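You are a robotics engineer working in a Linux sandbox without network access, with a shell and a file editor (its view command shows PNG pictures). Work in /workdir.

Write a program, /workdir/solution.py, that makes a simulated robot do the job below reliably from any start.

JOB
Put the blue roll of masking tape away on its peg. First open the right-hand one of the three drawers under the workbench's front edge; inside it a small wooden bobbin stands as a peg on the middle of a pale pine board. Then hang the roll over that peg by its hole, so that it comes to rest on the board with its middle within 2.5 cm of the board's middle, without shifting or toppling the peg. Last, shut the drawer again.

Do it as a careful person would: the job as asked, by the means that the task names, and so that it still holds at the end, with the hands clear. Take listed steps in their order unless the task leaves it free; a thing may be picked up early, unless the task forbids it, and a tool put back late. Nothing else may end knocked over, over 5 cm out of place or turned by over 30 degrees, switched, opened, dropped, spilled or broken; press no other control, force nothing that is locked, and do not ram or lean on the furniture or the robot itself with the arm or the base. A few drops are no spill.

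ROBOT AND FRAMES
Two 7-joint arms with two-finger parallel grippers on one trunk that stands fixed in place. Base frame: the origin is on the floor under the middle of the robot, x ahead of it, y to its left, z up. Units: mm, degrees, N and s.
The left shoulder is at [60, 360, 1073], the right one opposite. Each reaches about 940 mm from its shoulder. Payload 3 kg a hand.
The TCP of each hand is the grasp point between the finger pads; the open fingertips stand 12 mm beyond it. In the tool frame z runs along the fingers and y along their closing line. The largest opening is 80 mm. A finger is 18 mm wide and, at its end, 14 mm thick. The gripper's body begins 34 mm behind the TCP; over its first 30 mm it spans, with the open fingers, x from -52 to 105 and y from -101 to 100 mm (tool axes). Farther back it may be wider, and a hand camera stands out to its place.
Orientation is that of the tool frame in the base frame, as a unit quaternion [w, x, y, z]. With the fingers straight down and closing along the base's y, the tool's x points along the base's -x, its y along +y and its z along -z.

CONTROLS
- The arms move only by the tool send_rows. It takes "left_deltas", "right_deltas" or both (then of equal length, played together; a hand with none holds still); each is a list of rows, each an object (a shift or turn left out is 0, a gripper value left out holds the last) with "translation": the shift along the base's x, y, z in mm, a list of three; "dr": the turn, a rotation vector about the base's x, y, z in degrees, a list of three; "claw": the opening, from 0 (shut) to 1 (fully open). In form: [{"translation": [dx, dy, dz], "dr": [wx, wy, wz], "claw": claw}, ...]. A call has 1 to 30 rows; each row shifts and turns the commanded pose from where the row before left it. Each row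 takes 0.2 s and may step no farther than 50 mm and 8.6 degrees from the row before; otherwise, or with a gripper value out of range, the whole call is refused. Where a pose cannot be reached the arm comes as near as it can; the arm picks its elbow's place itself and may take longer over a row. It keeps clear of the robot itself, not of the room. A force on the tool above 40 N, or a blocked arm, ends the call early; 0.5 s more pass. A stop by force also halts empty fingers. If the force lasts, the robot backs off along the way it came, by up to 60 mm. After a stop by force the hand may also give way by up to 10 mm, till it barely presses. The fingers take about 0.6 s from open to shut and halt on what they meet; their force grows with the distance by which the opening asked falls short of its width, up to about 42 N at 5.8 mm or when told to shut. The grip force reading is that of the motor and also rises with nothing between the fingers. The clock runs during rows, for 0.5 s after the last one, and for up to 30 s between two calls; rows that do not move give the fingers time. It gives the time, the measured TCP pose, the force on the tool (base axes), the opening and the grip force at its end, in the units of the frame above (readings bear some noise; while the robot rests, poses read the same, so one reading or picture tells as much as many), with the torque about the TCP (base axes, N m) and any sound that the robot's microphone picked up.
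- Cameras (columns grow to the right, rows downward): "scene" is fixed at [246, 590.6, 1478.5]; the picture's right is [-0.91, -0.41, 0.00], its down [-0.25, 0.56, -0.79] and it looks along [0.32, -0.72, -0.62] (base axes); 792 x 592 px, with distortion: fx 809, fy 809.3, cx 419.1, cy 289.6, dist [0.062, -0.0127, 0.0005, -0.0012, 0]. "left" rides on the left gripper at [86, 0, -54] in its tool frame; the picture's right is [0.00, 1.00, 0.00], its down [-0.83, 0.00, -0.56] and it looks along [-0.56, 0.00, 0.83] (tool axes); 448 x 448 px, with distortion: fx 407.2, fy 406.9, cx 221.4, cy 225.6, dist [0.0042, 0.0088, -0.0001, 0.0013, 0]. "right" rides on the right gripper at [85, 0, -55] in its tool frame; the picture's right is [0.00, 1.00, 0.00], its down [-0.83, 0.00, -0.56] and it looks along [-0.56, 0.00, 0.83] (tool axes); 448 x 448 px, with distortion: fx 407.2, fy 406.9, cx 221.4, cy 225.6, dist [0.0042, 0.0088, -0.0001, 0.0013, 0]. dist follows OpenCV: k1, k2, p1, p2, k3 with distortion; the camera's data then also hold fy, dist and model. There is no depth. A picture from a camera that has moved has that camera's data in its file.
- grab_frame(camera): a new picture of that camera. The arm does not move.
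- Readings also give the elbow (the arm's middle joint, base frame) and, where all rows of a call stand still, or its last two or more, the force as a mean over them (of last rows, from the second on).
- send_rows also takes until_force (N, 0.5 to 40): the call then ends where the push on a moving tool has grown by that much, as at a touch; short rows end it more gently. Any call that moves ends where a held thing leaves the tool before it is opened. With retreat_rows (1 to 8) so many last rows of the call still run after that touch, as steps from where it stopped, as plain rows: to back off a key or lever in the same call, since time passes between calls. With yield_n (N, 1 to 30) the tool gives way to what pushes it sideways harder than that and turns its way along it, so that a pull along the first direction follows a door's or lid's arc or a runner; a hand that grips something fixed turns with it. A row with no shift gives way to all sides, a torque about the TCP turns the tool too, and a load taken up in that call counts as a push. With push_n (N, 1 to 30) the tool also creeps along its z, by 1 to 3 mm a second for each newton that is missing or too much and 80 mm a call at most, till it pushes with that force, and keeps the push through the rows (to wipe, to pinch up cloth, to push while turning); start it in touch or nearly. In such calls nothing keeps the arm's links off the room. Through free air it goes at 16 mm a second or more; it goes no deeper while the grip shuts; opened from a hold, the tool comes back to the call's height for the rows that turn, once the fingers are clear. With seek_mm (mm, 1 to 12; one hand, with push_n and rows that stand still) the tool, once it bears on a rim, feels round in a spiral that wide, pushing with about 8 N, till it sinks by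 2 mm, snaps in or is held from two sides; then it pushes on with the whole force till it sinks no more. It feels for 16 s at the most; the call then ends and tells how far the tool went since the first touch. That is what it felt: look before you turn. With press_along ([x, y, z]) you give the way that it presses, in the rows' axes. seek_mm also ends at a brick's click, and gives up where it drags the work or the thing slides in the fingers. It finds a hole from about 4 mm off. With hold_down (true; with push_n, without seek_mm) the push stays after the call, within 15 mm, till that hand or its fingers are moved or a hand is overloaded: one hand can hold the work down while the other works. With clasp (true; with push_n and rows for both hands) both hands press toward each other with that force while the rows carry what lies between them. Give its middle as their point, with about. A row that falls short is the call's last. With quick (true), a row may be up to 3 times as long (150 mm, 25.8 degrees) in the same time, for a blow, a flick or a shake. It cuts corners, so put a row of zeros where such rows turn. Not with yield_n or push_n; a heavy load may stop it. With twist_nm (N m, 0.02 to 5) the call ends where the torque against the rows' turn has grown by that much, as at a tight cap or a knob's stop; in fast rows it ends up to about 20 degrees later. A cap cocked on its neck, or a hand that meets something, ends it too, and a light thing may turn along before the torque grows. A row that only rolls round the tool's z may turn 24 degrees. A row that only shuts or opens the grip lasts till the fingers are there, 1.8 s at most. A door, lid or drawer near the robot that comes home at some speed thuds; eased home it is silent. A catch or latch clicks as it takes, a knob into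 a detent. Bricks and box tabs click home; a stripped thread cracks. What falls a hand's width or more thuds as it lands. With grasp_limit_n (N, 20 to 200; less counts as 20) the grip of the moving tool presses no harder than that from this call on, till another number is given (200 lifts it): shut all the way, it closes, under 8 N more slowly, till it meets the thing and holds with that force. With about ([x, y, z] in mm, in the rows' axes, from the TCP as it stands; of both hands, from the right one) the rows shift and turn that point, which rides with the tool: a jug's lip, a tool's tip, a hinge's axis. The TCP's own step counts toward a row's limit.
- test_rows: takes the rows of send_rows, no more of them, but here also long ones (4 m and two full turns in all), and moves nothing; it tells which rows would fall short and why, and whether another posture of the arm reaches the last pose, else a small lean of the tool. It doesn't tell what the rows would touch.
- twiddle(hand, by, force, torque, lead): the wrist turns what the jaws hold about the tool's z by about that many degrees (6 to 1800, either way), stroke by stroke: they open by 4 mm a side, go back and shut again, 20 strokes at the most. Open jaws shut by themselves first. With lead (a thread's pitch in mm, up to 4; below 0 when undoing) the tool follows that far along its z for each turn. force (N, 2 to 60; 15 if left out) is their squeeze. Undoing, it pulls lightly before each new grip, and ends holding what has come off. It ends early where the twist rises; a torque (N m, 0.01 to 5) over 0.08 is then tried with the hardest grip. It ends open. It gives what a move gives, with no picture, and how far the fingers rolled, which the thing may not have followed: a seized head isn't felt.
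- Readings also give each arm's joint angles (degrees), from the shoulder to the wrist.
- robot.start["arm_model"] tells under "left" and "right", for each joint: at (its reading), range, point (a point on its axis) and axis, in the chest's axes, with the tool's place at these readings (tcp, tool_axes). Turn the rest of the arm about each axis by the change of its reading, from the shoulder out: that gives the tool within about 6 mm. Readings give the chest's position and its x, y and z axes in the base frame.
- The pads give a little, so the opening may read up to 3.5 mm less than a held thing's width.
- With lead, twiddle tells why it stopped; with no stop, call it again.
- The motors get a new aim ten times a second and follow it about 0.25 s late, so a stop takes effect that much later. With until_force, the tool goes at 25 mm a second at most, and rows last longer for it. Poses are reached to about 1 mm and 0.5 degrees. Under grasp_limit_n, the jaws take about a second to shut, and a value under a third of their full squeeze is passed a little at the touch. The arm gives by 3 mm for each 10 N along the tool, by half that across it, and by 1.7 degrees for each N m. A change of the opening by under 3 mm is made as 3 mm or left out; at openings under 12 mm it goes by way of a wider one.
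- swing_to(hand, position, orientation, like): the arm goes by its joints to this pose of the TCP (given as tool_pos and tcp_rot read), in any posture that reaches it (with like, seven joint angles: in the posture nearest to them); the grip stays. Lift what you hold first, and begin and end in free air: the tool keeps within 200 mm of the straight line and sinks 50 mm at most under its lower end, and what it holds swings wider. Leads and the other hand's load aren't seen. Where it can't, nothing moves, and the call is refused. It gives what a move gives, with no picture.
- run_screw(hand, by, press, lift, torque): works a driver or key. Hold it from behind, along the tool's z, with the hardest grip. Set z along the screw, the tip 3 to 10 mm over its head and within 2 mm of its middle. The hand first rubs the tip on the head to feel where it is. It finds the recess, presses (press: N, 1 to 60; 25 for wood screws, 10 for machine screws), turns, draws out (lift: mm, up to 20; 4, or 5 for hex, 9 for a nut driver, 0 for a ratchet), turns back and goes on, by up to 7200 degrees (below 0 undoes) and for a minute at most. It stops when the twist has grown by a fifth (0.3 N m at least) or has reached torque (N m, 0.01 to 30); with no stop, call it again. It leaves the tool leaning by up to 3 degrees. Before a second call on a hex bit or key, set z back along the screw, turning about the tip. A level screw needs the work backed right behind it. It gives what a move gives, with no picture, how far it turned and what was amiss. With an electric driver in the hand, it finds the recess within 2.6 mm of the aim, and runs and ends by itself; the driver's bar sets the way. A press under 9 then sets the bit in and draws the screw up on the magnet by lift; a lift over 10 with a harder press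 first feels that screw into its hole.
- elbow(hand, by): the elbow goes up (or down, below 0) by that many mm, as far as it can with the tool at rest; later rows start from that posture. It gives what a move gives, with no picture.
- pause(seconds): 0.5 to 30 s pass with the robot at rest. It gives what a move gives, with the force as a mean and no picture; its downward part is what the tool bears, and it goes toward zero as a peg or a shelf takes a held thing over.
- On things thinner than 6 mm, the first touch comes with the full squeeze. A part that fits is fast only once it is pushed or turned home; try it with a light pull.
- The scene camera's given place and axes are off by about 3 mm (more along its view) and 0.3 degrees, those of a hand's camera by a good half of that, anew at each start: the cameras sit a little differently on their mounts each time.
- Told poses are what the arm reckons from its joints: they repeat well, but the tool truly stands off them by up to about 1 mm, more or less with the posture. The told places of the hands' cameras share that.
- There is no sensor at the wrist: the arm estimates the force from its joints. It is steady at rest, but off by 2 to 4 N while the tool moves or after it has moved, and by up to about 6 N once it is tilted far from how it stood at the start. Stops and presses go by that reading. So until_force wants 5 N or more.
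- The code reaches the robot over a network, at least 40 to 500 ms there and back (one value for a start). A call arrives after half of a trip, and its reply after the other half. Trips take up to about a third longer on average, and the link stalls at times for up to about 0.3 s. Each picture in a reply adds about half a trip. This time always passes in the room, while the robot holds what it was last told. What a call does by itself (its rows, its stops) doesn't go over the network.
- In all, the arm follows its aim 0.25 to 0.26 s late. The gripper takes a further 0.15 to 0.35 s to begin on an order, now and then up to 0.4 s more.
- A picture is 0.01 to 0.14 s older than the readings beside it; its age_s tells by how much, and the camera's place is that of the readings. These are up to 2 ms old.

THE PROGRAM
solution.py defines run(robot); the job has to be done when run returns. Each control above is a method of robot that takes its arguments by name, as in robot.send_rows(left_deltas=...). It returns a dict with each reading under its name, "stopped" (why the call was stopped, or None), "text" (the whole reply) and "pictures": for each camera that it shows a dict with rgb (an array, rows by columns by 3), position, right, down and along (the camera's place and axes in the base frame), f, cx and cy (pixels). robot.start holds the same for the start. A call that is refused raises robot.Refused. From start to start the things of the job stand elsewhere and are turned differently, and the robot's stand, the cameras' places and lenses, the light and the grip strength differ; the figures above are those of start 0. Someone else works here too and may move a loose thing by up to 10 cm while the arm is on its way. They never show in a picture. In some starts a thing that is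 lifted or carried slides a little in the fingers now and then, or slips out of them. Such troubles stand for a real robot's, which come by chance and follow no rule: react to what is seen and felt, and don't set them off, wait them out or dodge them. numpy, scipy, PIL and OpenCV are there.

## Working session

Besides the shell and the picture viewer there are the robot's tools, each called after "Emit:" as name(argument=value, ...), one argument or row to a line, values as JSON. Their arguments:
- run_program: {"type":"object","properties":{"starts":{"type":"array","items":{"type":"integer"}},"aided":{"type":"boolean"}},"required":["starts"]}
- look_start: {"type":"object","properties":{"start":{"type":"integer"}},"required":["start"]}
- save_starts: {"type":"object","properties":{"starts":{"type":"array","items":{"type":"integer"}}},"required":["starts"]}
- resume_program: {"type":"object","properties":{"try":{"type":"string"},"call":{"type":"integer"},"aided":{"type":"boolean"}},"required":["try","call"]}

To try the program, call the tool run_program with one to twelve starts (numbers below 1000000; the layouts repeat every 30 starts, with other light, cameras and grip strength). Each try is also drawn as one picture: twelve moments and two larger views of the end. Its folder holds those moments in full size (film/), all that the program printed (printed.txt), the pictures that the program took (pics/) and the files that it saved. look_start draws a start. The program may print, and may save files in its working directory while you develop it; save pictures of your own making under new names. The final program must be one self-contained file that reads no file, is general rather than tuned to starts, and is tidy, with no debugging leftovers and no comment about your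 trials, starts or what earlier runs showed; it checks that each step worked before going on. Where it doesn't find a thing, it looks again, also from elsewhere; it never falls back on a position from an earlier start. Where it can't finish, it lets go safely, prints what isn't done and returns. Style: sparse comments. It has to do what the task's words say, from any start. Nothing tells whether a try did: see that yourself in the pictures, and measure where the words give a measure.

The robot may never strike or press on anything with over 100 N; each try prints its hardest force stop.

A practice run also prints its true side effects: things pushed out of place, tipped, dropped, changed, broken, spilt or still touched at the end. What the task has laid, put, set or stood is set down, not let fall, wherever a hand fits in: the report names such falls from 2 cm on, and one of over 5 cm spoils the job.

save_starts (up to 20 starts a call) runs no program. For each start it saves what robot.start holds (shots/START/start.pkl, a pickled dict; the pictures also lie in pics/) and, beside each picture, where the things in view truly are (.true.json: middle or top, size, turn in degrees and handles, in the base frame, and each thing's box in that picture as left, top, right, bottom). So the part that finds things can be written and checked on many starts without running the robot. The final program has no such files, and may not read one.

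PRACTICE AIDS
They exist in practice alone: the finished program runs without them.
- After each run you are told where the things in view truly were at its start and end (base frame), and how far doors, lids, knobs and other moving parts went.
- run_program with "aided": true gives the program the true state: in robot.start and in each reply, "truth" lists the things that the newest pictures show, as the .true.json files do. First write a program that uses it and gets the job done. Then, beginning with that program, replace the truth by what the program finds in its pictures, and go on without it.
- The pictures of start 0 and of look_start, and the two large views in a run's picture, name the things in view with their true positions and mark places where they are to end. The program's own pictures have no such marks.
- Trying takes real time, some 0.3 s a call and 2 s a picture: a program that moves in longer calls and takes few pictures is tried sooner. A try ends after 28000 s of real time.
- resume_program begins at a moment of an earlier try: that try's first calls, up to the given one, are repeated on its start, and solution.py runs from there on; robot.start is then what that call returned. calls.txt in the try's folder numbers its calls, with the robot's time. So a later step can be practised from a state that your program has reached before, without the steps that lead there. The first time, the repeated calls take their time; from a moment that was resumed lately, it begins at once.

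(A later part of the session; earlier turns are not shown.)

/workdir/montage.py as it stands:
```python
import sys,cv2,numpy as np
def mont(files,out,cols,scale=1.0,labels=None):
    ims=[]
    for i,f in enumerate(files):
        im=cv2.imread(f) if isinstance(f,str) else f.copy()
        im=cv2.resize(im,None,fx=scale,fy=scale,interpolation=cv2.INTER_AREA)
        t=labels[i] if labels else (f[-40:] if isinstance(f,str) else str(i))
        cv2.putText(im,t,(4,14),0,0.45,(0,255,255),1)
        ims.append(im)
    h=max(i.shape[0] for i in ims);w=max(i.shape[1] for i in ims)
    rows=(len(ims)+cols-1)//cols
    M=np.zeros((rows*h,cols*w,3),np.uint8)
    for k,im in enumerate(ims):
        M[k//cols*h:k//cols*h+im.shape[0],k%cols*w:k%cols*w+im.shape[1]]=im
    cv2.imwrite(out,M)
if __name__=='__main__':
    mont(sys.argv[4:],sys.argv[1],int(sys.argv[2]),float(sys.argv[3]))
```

View /workdir/v/scene16b.png

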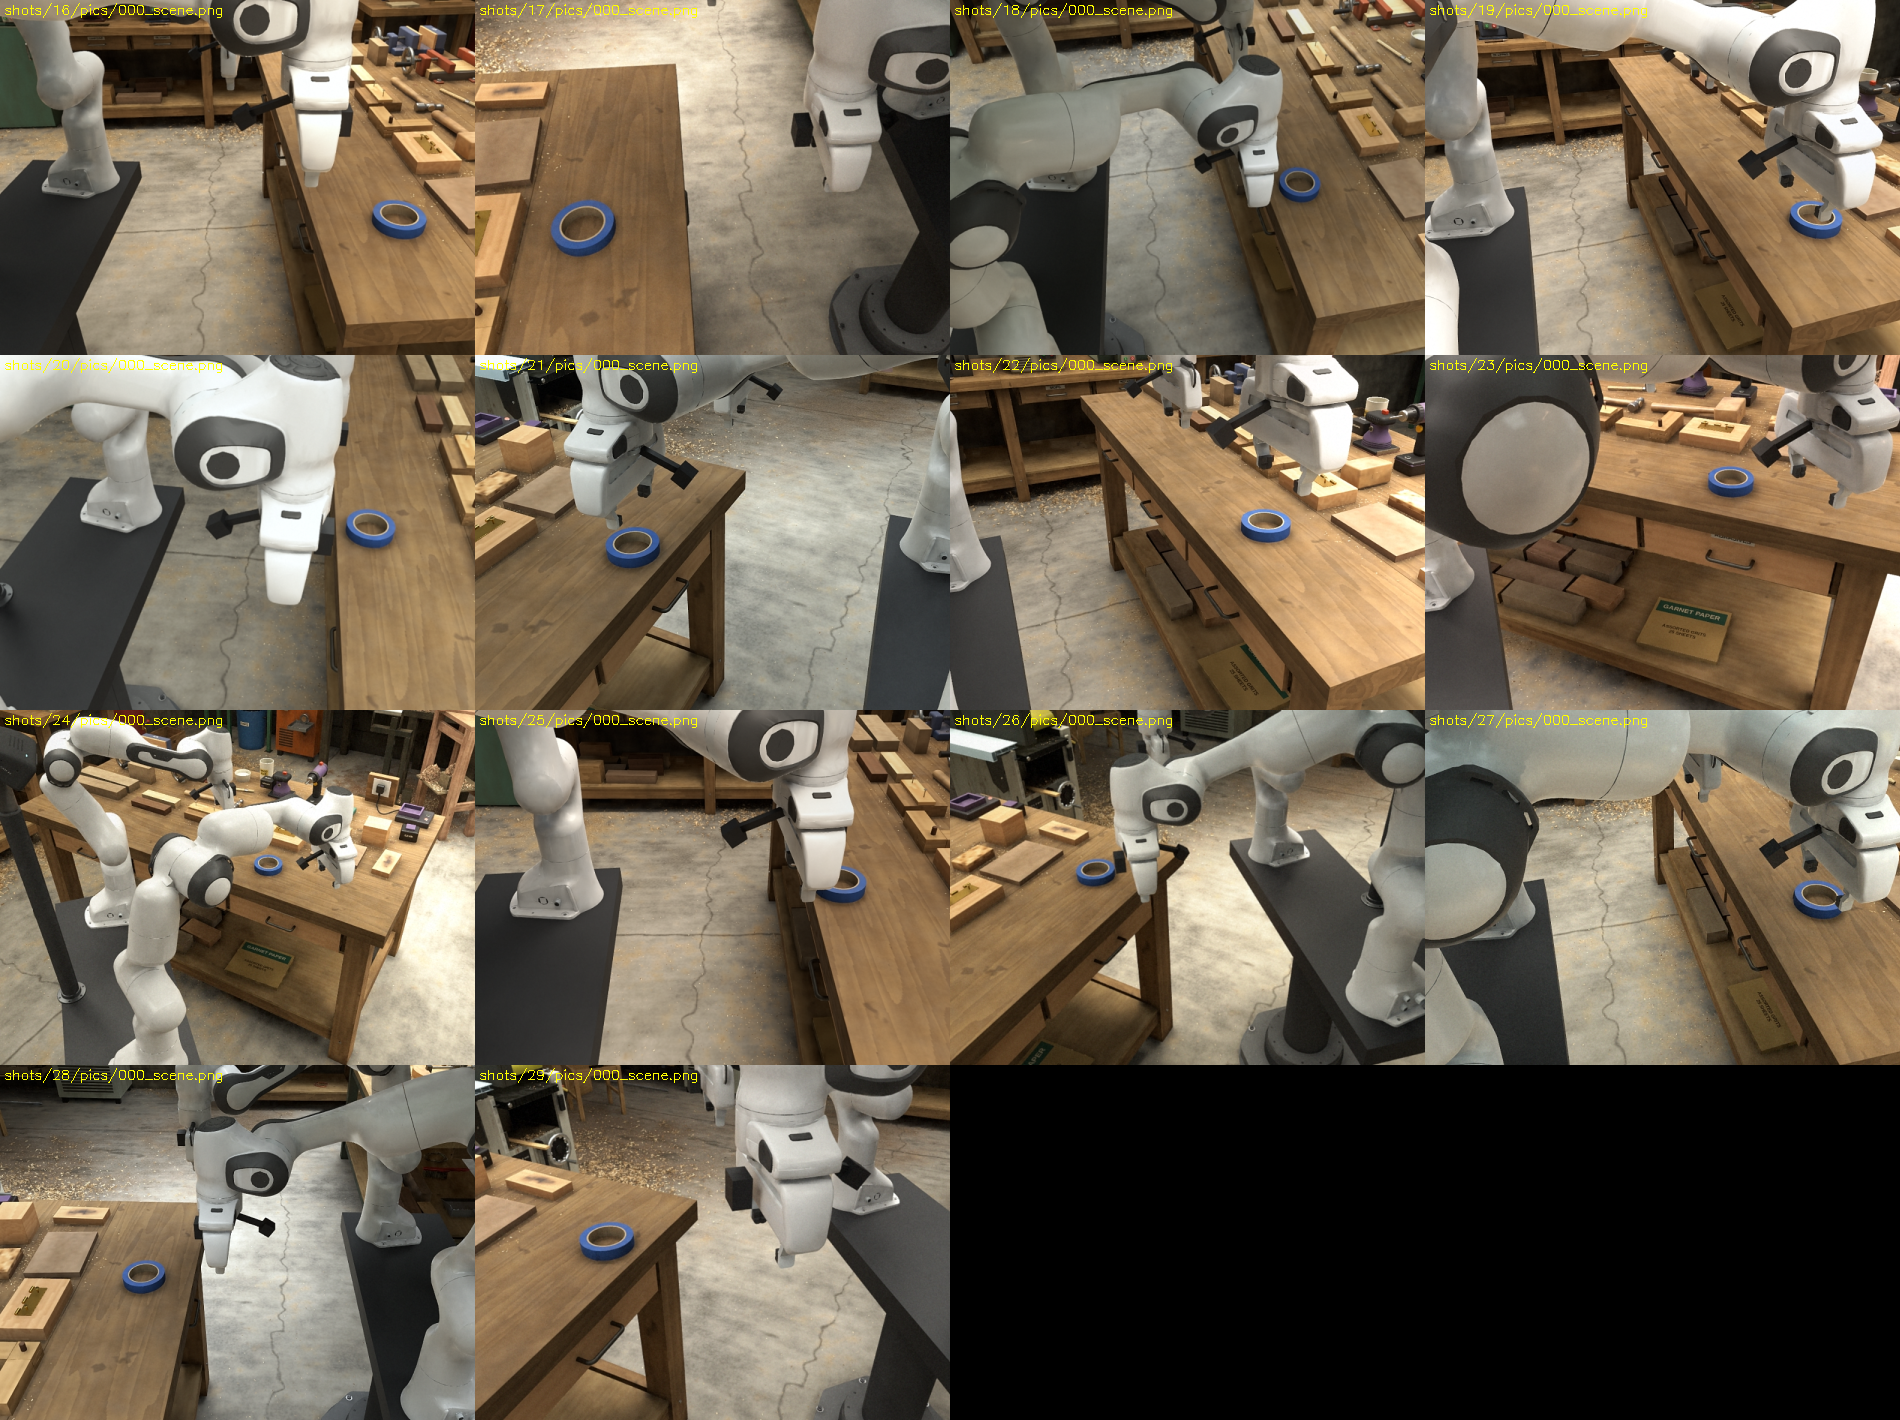

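View /workdir/shots/7/pics/000_scene.png

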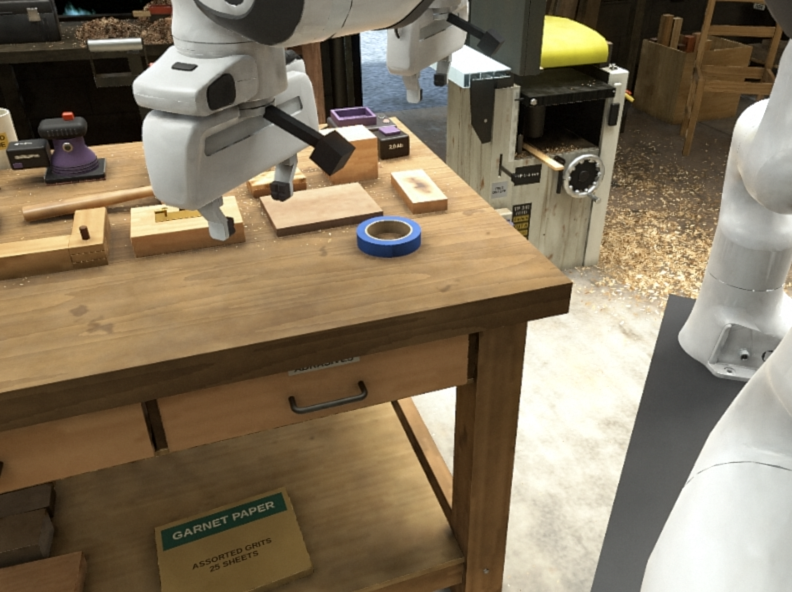

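View /workdir/shots/24/pics/000_scene.png

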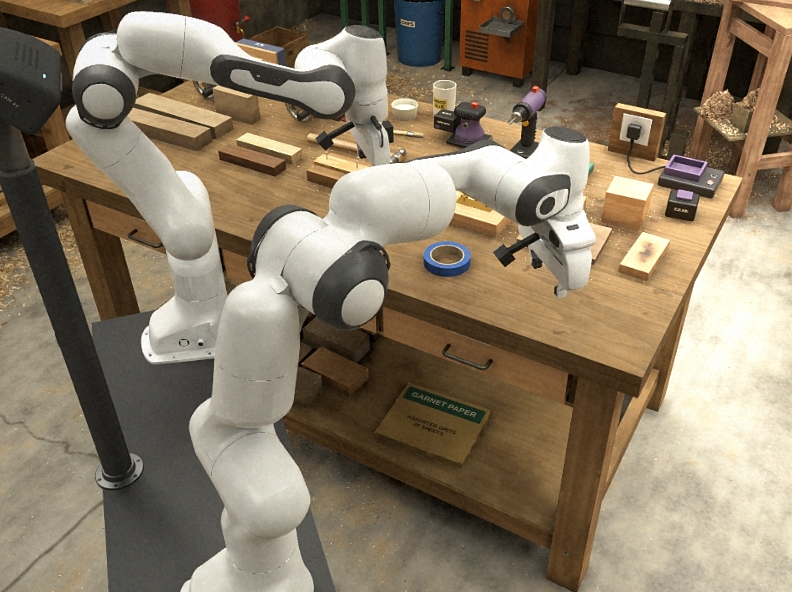

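View /workdir/shots/26/pics/000_scene.png

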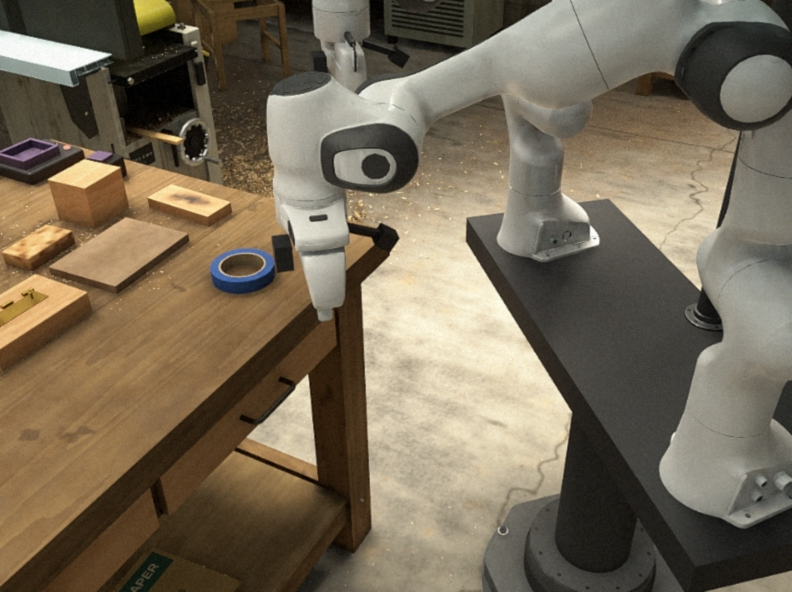

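View /workdir/shots/10/pics/000_scene.png

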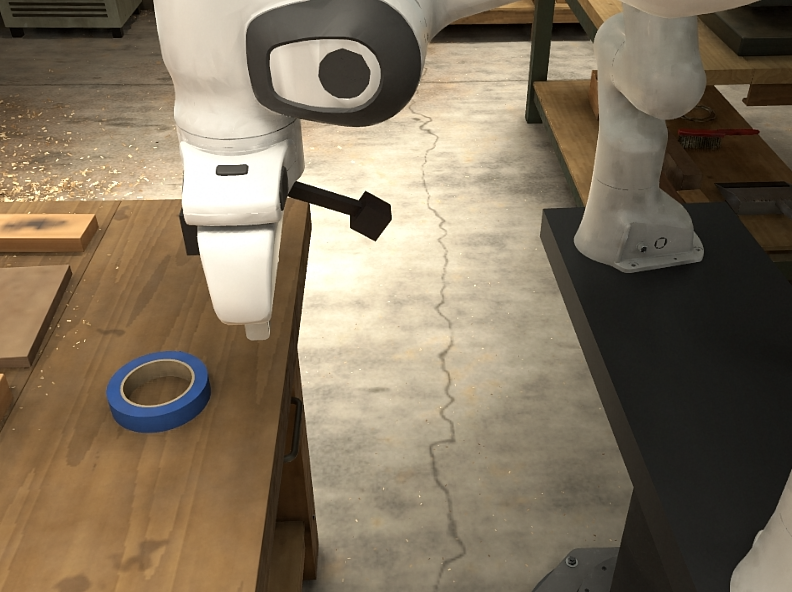

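```bash
cd /workdir; cat > geo.py <<'E'
import json,pickle,numpy as np,cv2
def load(s):
    d=pickle.load(open(f'shots/{s}/start.pkl','rb'))
    T={t['name']:t for t in json.load(open(f'shots/{s}/pics/000_scene.true.json'))['things']}
    return d,T
def frame(T):
    t=T['right bench drawer'];h=np.array(t['handles'][0]);c=np.array(t['centre'])
    a=np.arctan2(c[1]-h[1],c[0]-h[0])
    R=np.array([[np.cos(a),-np.sin(a),0],[np.sin(a),np.cos(a),0],[0,0,1]])
    return h,R,np.degrees(a)
def K(p): return np.array([[p['f'],0,p['cx']],[0,p.get('fy',p['f']),p['cy']],[0,0,1.]])
def Rc(p): return np.array([p['right'],p['down'],p['along']],float)
def proj(p,X):
    X=(np.atleast_2d(X)-np.array(p['position']))@Rc(p).T
    uv,_=cv2.projectPoints(X.astype(float),np.zeros(3),np.zeros(3),K(p),np.array(p['dist'],float))
    return uv[:,0]
def ray(p,uv):
    n=cv2.undistortPoints(np.array(uv,float).reshape(-1,1,2),K(p),np.array(p['dist'],float))[:,0]
    return np.c_[n,np.ones(len(n))]@Rc(p)
def onplane(p,uv,n,o):
    r=ray(p,uv);c=np.array(p['position']);n=np.array(n,float)
    return c+r*((o-c@n)/(r@n))[:,None]
def onz(p,uv,z): return onplane(p,uv,[0,0,1],z)
def loadpic(f):
    p=json.load(open(f.replace('.png','.json')));p['rgb']=cv2.imread(f)[:,:,::-1].copy();return p
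np.set_printoptions(precision=1,suppress=True,linewidth=160)
E
python3 -c "
from geo import *
d,T=load(26);p=d['pictures']['scene']
print('slab',onz(p,[[467,218],[609,200],[695,560]],740))
d,T=load(10);p=d['pictures']['scene']
print('slab',onz(p,[[543,210],[680,590]],740), onplane(p,[[541,238]],[1,0,0],180))
d,T=load(7);p=d['pictures']['scene'];h,R,a=frame(T);zt=T['masking tape']['foot_top_z'][0]
print(a,zt-h[2])
print('top',(onz(p,[[572,282],[0,396],[395,118]],zt)-h)@R)
for s in range(30):
    d,T=load(s);h,R,a=frame(T)
    print(s,round(a,1),h,(np.array(T['masking tape']['centre'])-h)@R, T['masking tape']['foot_top_z'][0]-h[2], [(np.array(T[n]['centre'])-h)@R for n in ('hinge board','cherry panel') if n in T])
for s,n in ((7,'a'),(23,'b'),(22,'c'),(1,'d')):
    d,T=load(s);p=d['pictures']['scene'];h,R,a=frame(T)
    u,v=proj(p,h)[0]
    im=p['rgb'][:,:,::-1].copy()
    x0,y0=int(u-80),int(v-60)
    c=cv2.resize(im[y0:y0+120,x0:x0+160],None,fx=5,fy=5,interpolation=cv2.INTER_CUBIC)
    cv2.circle(c,(int((u-x0+.5)*5),int((v-y0+.5)*5)),3,(0,0,255),-1)
    print(s,x0,y0)
    cv2.imwrite(f'v/h{n}.png',c)
"; python3 montage.py v/h.png 2 1 v/ha.png v/hb.png v/hc.png v/hd.png
```

```text
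slab [[ 150.  -508.4  740. ]
 [-211.2 -500.   740. ]
 [ 154.7  482.6  740. ]]
slab [[ 158.1 -494.   740. ]
 [ 180.   330.9  740. ]] [[ 180.  -404.   733.4]]
-45.94538910446445 138.0
top [[  -4.2 -400.5  138. ]
 [  -6.8  400.1  138. ]
 [ 901.2 -399.7  138. ]]
0 3.5 [ 538. -143.  721.] [193.2 129.5 150. ] 138.0 [array([369.4, 159.9, 158. ])]
1 1.3 [566.  36. 731.] [ 166.4 -112.9  151. ] 138.0 []
2 1.3 [664. 103. 717.] [141.2 -34.3 150. ] 138.0 []
3 -3.7 [ 567. -156.  715.] [140.7 239.7 151. ] 138.0 []
4 0.0 [629. -59. 714.] [136.  55. 150.] 138.0 []
5 -5.9 [625. -23. 731.] [  51.5 -177.6  150. ] 138.0 []
6 5.6 [563.  87. 732.] [147.4 241.7 150. ] 138.0 []
7 -45.9 [588.  20. 723.] [ 225.5 -165.3  150. ] 138.0 [array([388.9, -79.9, 147. ])]
8 5.4 [603.  82. 723.] [ 219.7 -120.2  151. ] 138.0 [array([368.7, 160.1, 158. ])]
9 -2.7 [660. -23. 719.] [  60.1 -193.4  150. ] 138.0 []
10 -1.6 [611.  41. 722.] [139.8  79.  150. ] 138.0 []
11 0.0 [658.  22. 725.] [ 97.  52. 151.] 138.0 []
12 -6.2 [602. -37. 720.] [162.1  72.9 150. ] 138.0 []
13 3.5 [623. 119. 727.] [160.9  76.4 150. ] 137.0 []
14 -5.6 [639.  28. 730.] [ 158.2 -208.5  151. ] 138.0 []
15 -0.8 [640.  69. 731.] [ 53.6 171.8 151. ] 138.0 []
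16 6.7 [688. 114. 729.] [ 186.9 -131.8  151. ] 138.0 []
17 2.2 [713. -20. 718.] [189.7 148.  150. ] 138.0 []
18 4.8 [633.  92. 732.] [ 93.3 -11.9 150. ] 137.0 []
19 -1.6 [598.  48. 729.] [ 204.4 -155.3  151. ] 138.0 [array([368.7, 159.4, 158. ])]
20 2.4 [626.  -9. 713.] [ 78.2 241.9 150. ] 137.0 []
21 -5.4 [604. -12. 713.] [ 77.5  41.4 150. ] 138.0 []
22 -0.3 [577.   7. 724.] [146.8  40.7 151. ] 138.0 [array([369.3, 159.7, 158. ])]
23 45.8 [695. 187. 724.] [133.5  40.7 151. ] 138.0 [array([369.1, 158.5, 158. ])]
24 40.7 [596.  80. 723.] [155.6 127.4 150. ] 138.0 [array([369.4, 159.9, 158. ])]
25 -5.1 [607.  32. 722.] [ 64.6 142.3 151. ] 138.0 []
26 -42.3 [663.   0. 716.] [ 151.7 -132.3  151. ] 138.0 []
27 -2.4 [613.  68. 717.] [161.6 -11.2 150. ] 138.0 []
28 -0.3 [648.  46. 720.] [131.9  21.6 150. ] 137.0 []
29 -38.5 [799.  57. 724.] [  81.1 -138.7  150. ] 138.0 []
7 249 343
23 420 284
22 362 356
1 168 423
```

View /workdir/v/h.png

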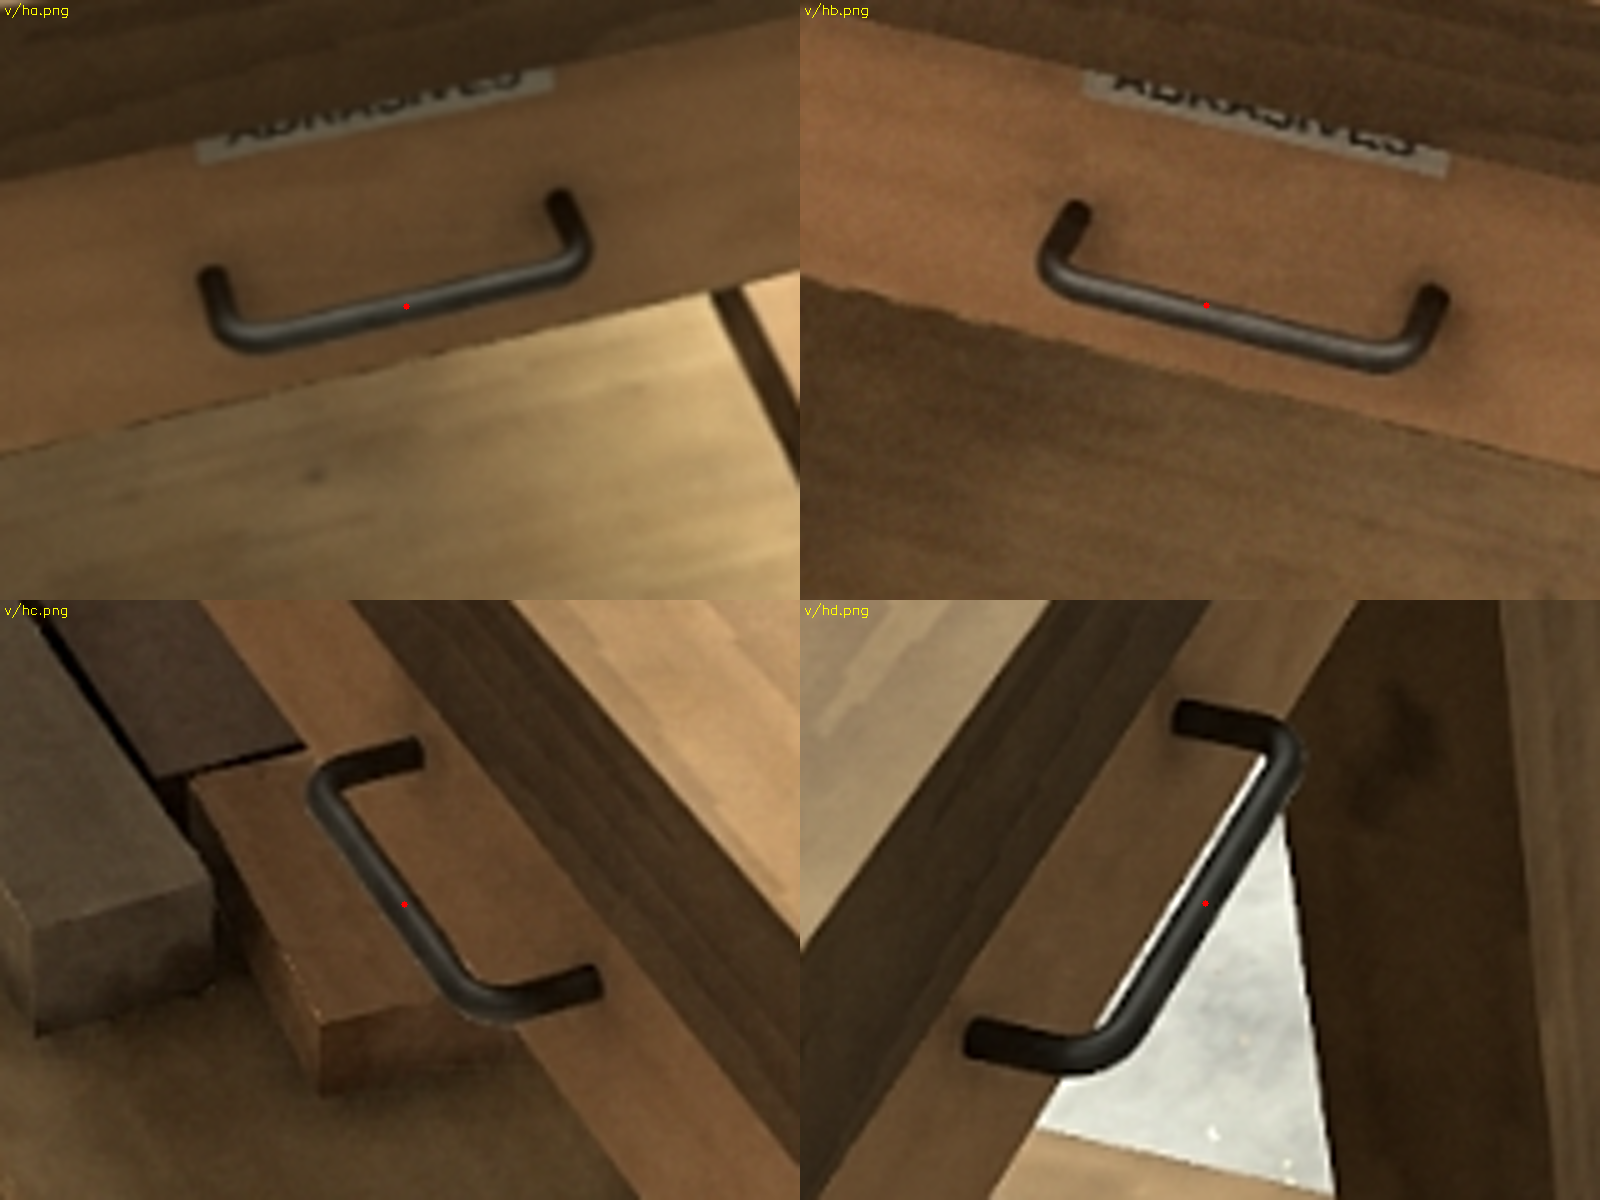

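```bash
cd /workdir; python3 -c "
from geo import *
def f(s,x0,y0,pts,off):
    d,T=load(s);p=d['pictures']['scene'];h,R,a=frame(T)
    uv=(np.array(pts)-off)/5-.5+[x0,y0]
    print(s,(onz(p,uv,h[2])-h)@R)
f(7,249,343,[[212,278],[559,202],[405,303]],[0,0])
f(23,420,284,[[1077,213],[1436,297],[1205,320]],[800,0])
f(22,362,356,[[415,752],[595,980],[397,905]],[0,600])
f(1,168,423,[[1182,716],[975,1036],[1200,903]],[800,600])
d,T=load(7);p=d['pictures']['scene'];h,R,a=frame(T)
n=R[:,0]
print((onplane(p,[[168,452],[467,383],[468,336],[157,400],[153,455],[476,382]],n,n@h+35)-h)@R)
print((onplane(p,[[572,282],[569,313]],n,n@h-5)-h)@R)
# rectified front view
for s in (7,23,24):
    d,T=load(s);p=d['pictures']['scene'];h,R,a=frame(T)
    Y,Z=np.meshgrid(np.arange(900,-500,-1.),np.arange(200,-200,-1.))
    X=np.stack([Y*0+35,Y,Z],-1).reshape(-1,3)@R.T+h
    uv=proj(p,X).reshape(*Y.shape,2).astype(np.float32)
    cv2.imwrite(f'v/r{s}.png',cv2.remap(p['rgb'][:,:,::-1],uv[...,0],uv[...,1],cv2.INTER_CUBIC))
"; python3 montage.py v/h.png 1 1 v/r7.png v/r23.png v/r24.png;  python3 montage.py v/hands.png 8 0.5 $(for i in $(seq 0 29); do echo shots/$i/pics/000_right.png shots/$i/pics/000_left.png; done)
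```

```text
7 [[ 33.3  53.3   0. ]
 [ 32.4 -56.8   0. ]
 [  1.6   0.2   0. ]]
23 [[ 27.9  49.    0. ]
 [ 28.8 -60.9   0. ]
 [ -6.5  -1.6   0. ]]
22 [[ 32.3  62.    0. ]
 [ 32.8 -49.4   0. ]
 [ -2.2   0.5   0. ]]
1 [[ 34.4 -57.9   0. ]
 [ 34.4  52.1   0. ]
 [  1.5   0.1   0. ]]
[[  35.   240.1  -50.1]
 [  35.  -244.2  -53.6]
 [  35.  -242.1   45. ]
 [  35.   237.4   49.3]
 [  35.   260.7  -48.9]
 [  35.  -261.1  -56. ]]
[[  -5.  -400.   138.6]
 [  -5.  -402.2   79.4]]
```

View /workdir/v/h.png

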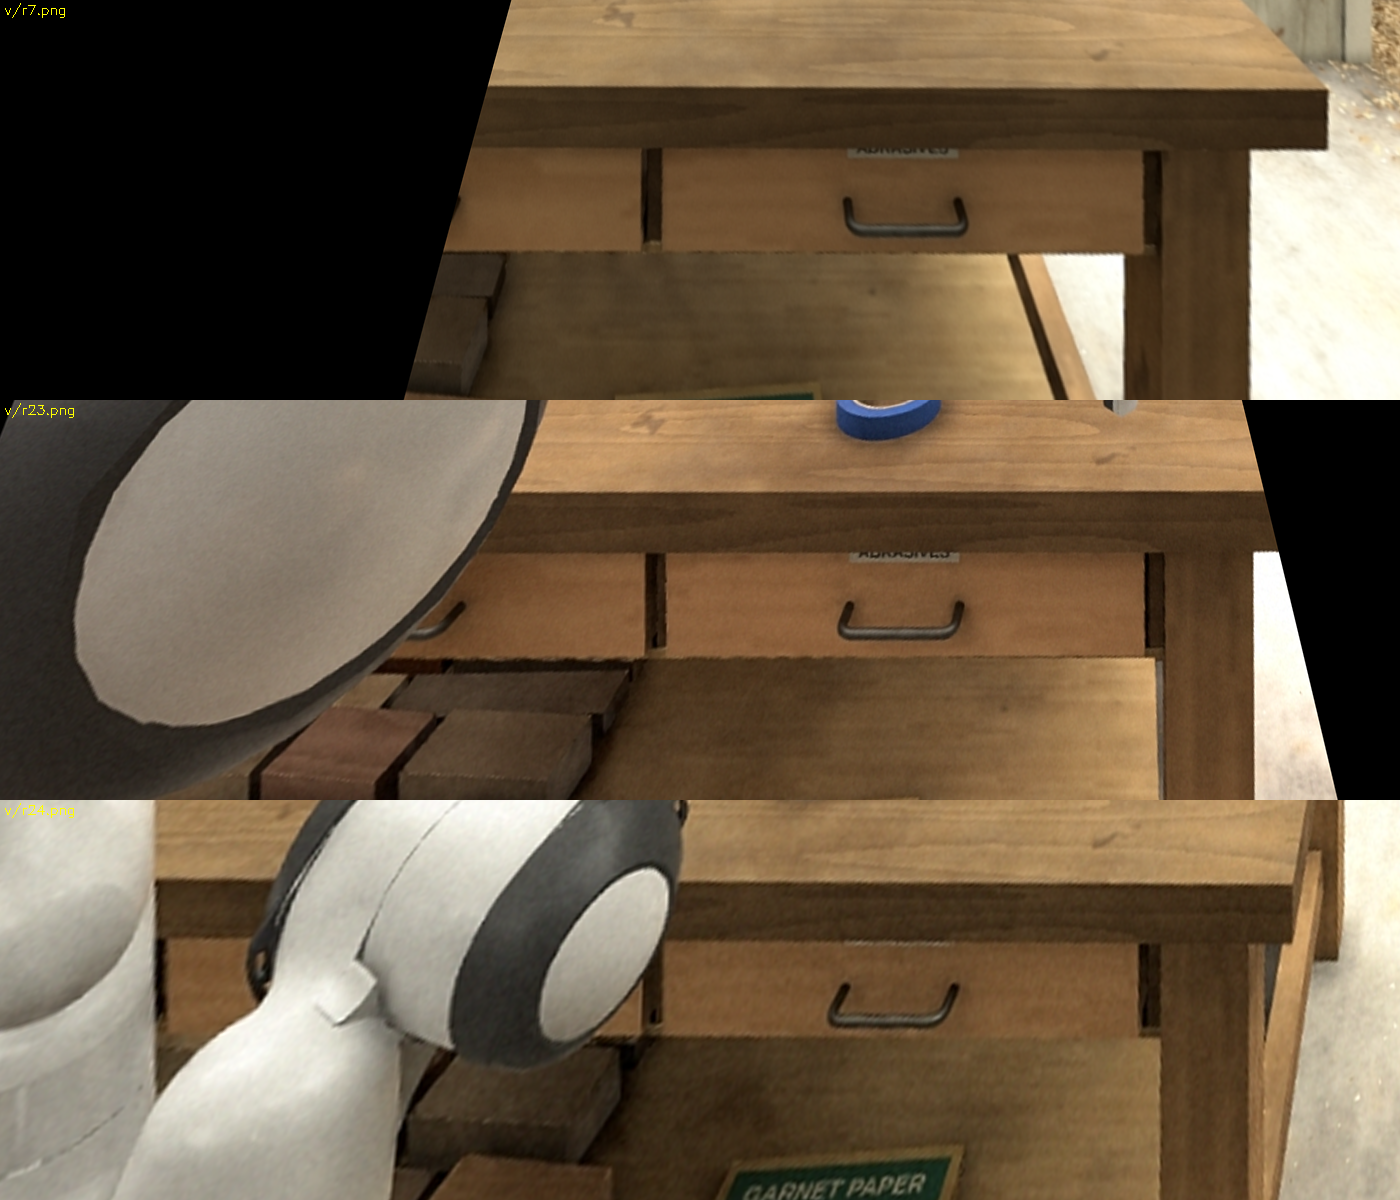

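View /workdir/v/hands.png

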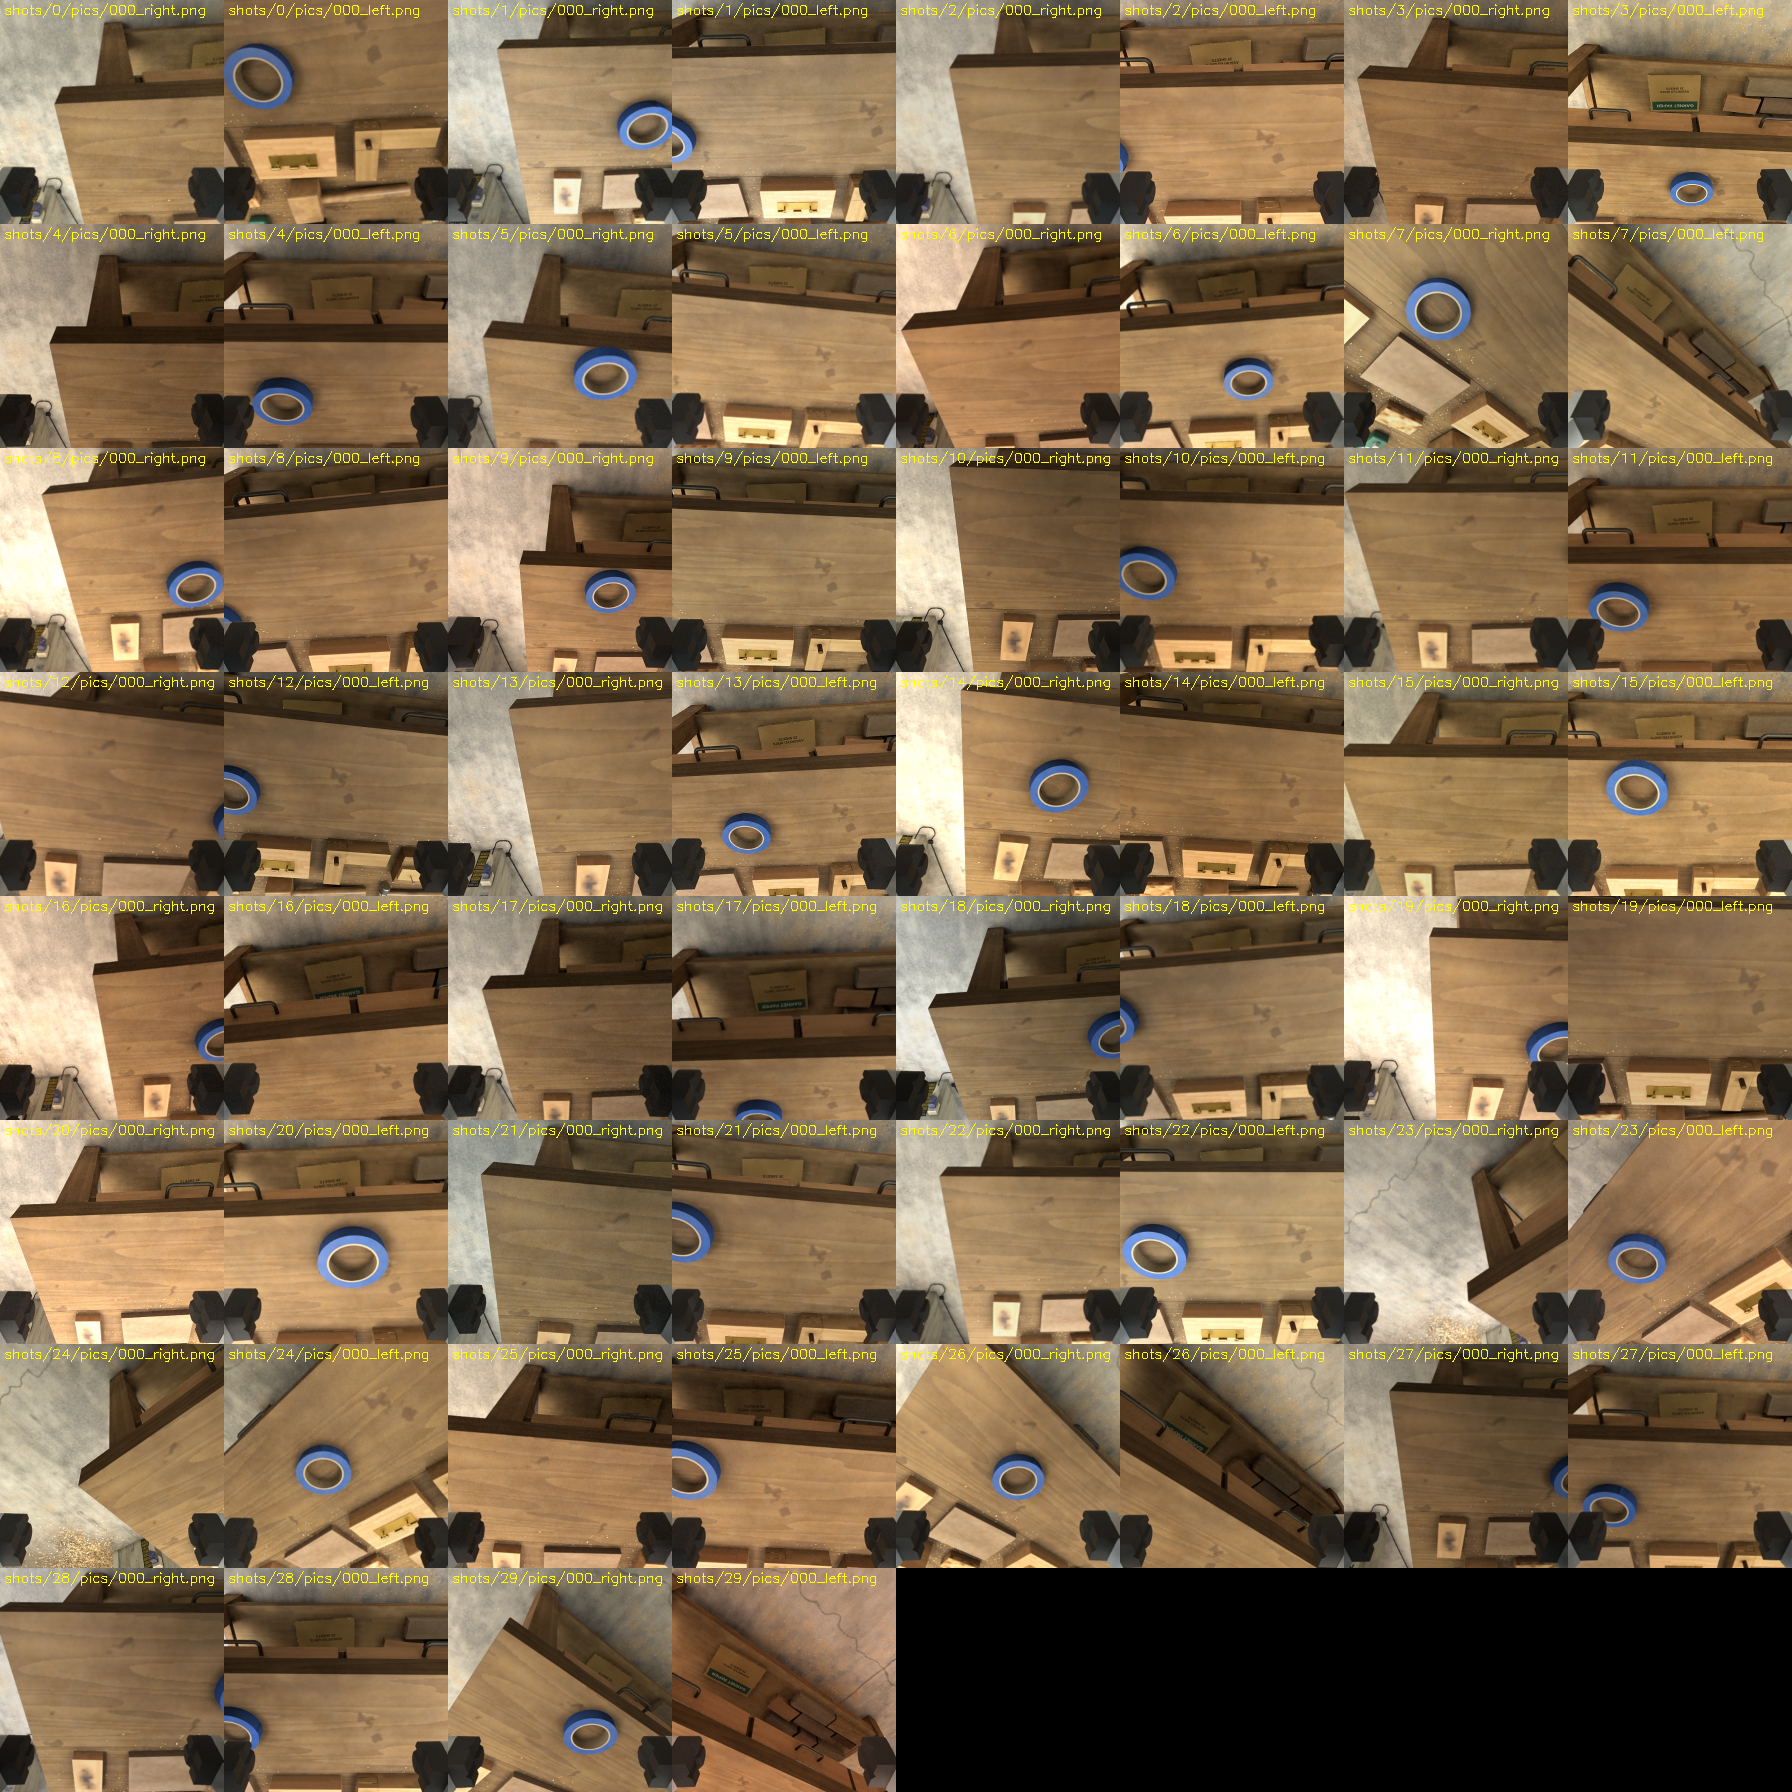

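```bash
cd /workdir; cat > kin.py <<'E'
import numpy as np
from scipy.spatial.transform import Rotation as Rot
def rotm(axis,deg):
    x,y,z=axis;a=np.radians(deg);c,s=np.cos(a),np.sin(a);C=1-c
    return np.array([[c+x*x*C,x*y*C-z*s,x*z*C+y*s],[y*x*C+z*s,c+y*y*C,y*z*C-x*s],[z*x*C-y*s,z*y*C+x*s,c+z*z*C]])
class Kin:
    def __init__(s,m,chest):
        s.at=np.array(m['at']);s.lo,s.hi=np.array(m['range']).T
        s.pt=np.array(m['point'])+chest;s.ax=np.array(m['axis']);s.ax/=np.linalg.norm(s.ax,axis=1)[:,None]
        s.tcp=np.array(m['tcp'])+chest;s.R=Rot.from_matrix(np.array(m['tool_axes']).T).as_matrix()
    def fk(s,q):
        R=np.eye(3);t=np.zeros(3);P=[];A=[]
        for i in range(7):
            P.append(R@s.pt[i]+t);A.append(R@s.ax[i])
            R=R@rotm(s.ax[i],q[i]-s.at[i]);t=P[-1]-R@s.pt[i]
        return R@s.tcp+t,R@s.R,np.array(P),np.array(A)
    def ik(s,p,R,q,n=60):
        q=np.array(q,float)
        for _ in range(n):
            t,M,P,A=s.fk(q)
            e=np.r_[(p-t)/300,Rot.from_matrix(R@M.T).as_rotvec()]
            if np.abs(e).max()<1e-3: return q
            J=np.r_[np.cross(A,t-P).T/300,A.T]
            dq=np.degrees(J.T@np.linalg.solve(J@J.T+1e-3*np.eye(6),e))
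            q=np.clip(q+dq*min(1,25/np.abs(dq).max()),s.lo,s.hi)
        return None
def handle_R(yaw,psi,theta,up):
    # closing line in the bench's x-z plane, tilted by theta; tool turned by psi about it
    y=np.array([0,0,1.]);z=rotm([0,0,1],psi)@[1,0,0]
    y=y*up
    return rotm([0,0,1],yaw)@rotm([0,1,0],theta)@np.c_[np.cross(y,z),y,z]
E
python3 -c "
from geo import *;from kin import *
d,T=load(17);h,R,a=frame(T)
rng=np.random.default_rng(0)
for hand in ('left','right'):
    k=Kin(d['arm_model'][hand],np.array(d['chest position']))
    print(hand,k.at);print(k.fk(np.zeros(7)))
    for psi in (0,30,-30):
      for up in (1,-1):
        S=[k.ik(h,handle_R(a,psi,5,up),k.at+rng.normal(size=7)*[30,10,30,10,100,30,100]) for _ in range(30)]
        S=[q for q in S if q is not None]
        S.sort(key=lambda q:-np.minimum(q-k.lo,k.hi-q).min())
        print(hand,psi,up,len(S))
        for q in S[:2]: print('   ',q,k.fk(q)[2][3],k.fk(q)[2][5])
"
```

```text
left [ 12.2 -15.7   8.8 134.8   2.7  60.7  19.3]
(array([ -28. ,  360. , 1979.8]), array([[ 1.,  0., -0.],
       [-0.,  1., -0.],
       [ 0.,  0.,  1.]]), array([[  60. ,  360. , 1072.8],
       [  60. ,  360. , 1072.8],
       [  59.9,  360. , 1388.9],
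       [ 142.5,  360. , 1388.8],
       [  60. ,  360. , 1772.8],
       [  60. ,  360. , 1772.8],
       [ -28. ,  360. , 1879.8]]), array([[ 0.,  0., -1.],
       [ 0.,  1.,  0.],
       [ 0., -0., -1.],
       [ 0.,  1.,  0.],
       [ 0.,  0., -1.],
       [ 0.,  1., -0.],
       [ 0.,  0., -1.]]))
left 0 1 13
    [  40.6   67.5   -2.8   84.3 -132.3   62.9   71.3] [ 308.1  152.3 1117.7] [513.1   0.7 819. ]
    [  40.7   67.5   -2.8   84.3 -132.3   62.9   71.3] [ 308.   152.3 1117.7] [513.1   0.7 819. ]
left 0 -1 6
    [  40.4   67.4   -2.5   84.3 -132.5   63.  -108.8] [ 308.7  153.1 1117.9] [513.1   0.9 819. ]
    [  30.6   67.7    9.1   85.4 -140.2   68.5 -113.8] [ 331.6  184.1 1117.1] [512.6   8.  816.3]
left 30 1 15
    [ 45.3  79.8  -1.8  61.  -96.2  77.2  48.7] [ 291.   130.5 1047.5] [513.4 -80.7 802.1]
    [  41.    79.9    5.2   61.1 -102.8   80.7   48.2] [ 300.5  140.5 1047.1] [513.1 -80.3 801.6]
left 30 -1 8
    [  43.4   79.8    1.3   61.   -99.1   78.7 -131.5] [ 295.3  134.9 1047.5] [513.3 -80.6 801.9]
    [  43.2   79.8    1.7   61.   -99.5   78.9 -131.5] [ 295.8  135.4 1047.5] [513.3 -80.6 801.9]
left -30 1 19
    [ -3.4  75.3  36.5  90.1 163.1  57.4  63.9] [ 384.9  330.1 1088.7] [555.3 111.3 810.7]
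    [  53.6   69.   -24.3   90.2 -164.    57.8  108.3] [ 278.3  120.9 1115.8] [525.   52.5 818. ]
left -30 -1 14
    [ -98.4  -94.8  121.9   86.2 -143.7   42.8  -42. ] [ 174.8   62.3 1002.8] [505.4  19.2 795.2]
    [  -2.    74.3   34.9   90.2  164.    57.8 -114.7] [ 384.   323.8 1093.1] [554.7 109.5 811.6]
right [  5.6   3.3   2.6 106.1  -0.2  70.6   8.3]
(array([ -28. , -360. , 1979.9]), array([[ 1.,  0.,  0.],
       [-0.,  1.,  0.],
       [-0., -0.,  1.]]), array([[  60. , -360. , 1072.8],
       [  60. , -360. , 1072.8],
       [  60. , -360. , 1388.8],
       [ 142.5, -360. , 1388.8],
       [  60. , -360. , 1772.9],
       [  60. , -360. , 1772.9],
       [ -28. , -360. , 1879.9]]), array([[ 0.,  0.,  1.],
       [ 0.,  1.,  0.],
       [ 0.,  0.,  1.],
       [ 0.,  1.,  0.],
       [ 0.,  0.,  1.],
       [ 0.,  1., -0.],
       [ 0.,  0.,  1.]]))
right 0 1 7
    [  49.1   66.   -16.3   90.7 -134.7   57.3  -95.8] [ 287.8 -132.8 1129. ] [514.8 -36.4 823.3]
    [  42.3   64.4   -8.7   91.5 -139.1   61.1  -99.5] [ 305.3 -153.7 1135.6] [514.8 -42.1 822.6]
right 0 -1 13
    [  43.9   64.8  -10.5   91.2 -138.1   60.2   81.4] [ 301.3 -148.6 1134.2] [515.  -40.6 822.8]
    [  36.2   63.8   -1.9   92.1 -143.    64.2   77.1] [ 320.  -173.5 1138.2] [515.1 -47.1 821.6]
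right 30 1 16
    [  -3.    69.7   29.9   94.5  157.5   57.8 -106.5] [ 382.9 -335.9 1115.1] [ 559.  -151.   816.6]
    [  5.6  65.8  20.9  95.2 162.4  60.5 -99.7] [ 375.5 -299.7 1132. ] [ 553.8 -142.4  819.4]
right 30 -1 8
    [-11.4  75.5  38.9  93.5 152.3  54.   66.1] [ 385.9 -373.1 1089.9] [ 564.3 -160.1  812.2]
    [-10.5  74.7  37.9  93.7 152.9  54.5  66.9] [ 385.8 -368.9 1093.3] [ 563.6 -159.1  812.8]
right -30 1 11
    [  40.8   72.5    0.2   75.2 -105.9   75.3 -123.6] [ 306.8 -146.7 1089.1] [514.3  33.9 808.7]
    [  37.8   72.6    4.3   75.3 -109.4   77.6 -124.2] [ 313.9 -155.2 1088.9] [514.   33.2 808.2]
right -30 -1 14
    [  39.8   72.5    1.6   75.3 -107.1   76.    56.2] [ 309.2 -149.6 1089.3] [514.3  33.6 808.8]
    [  38.8   72.5    2.9   75.3 -108.2   76.8   56. ] [ 311.6 -152.4 1089.1] [514.1  33.5 808.5]
```

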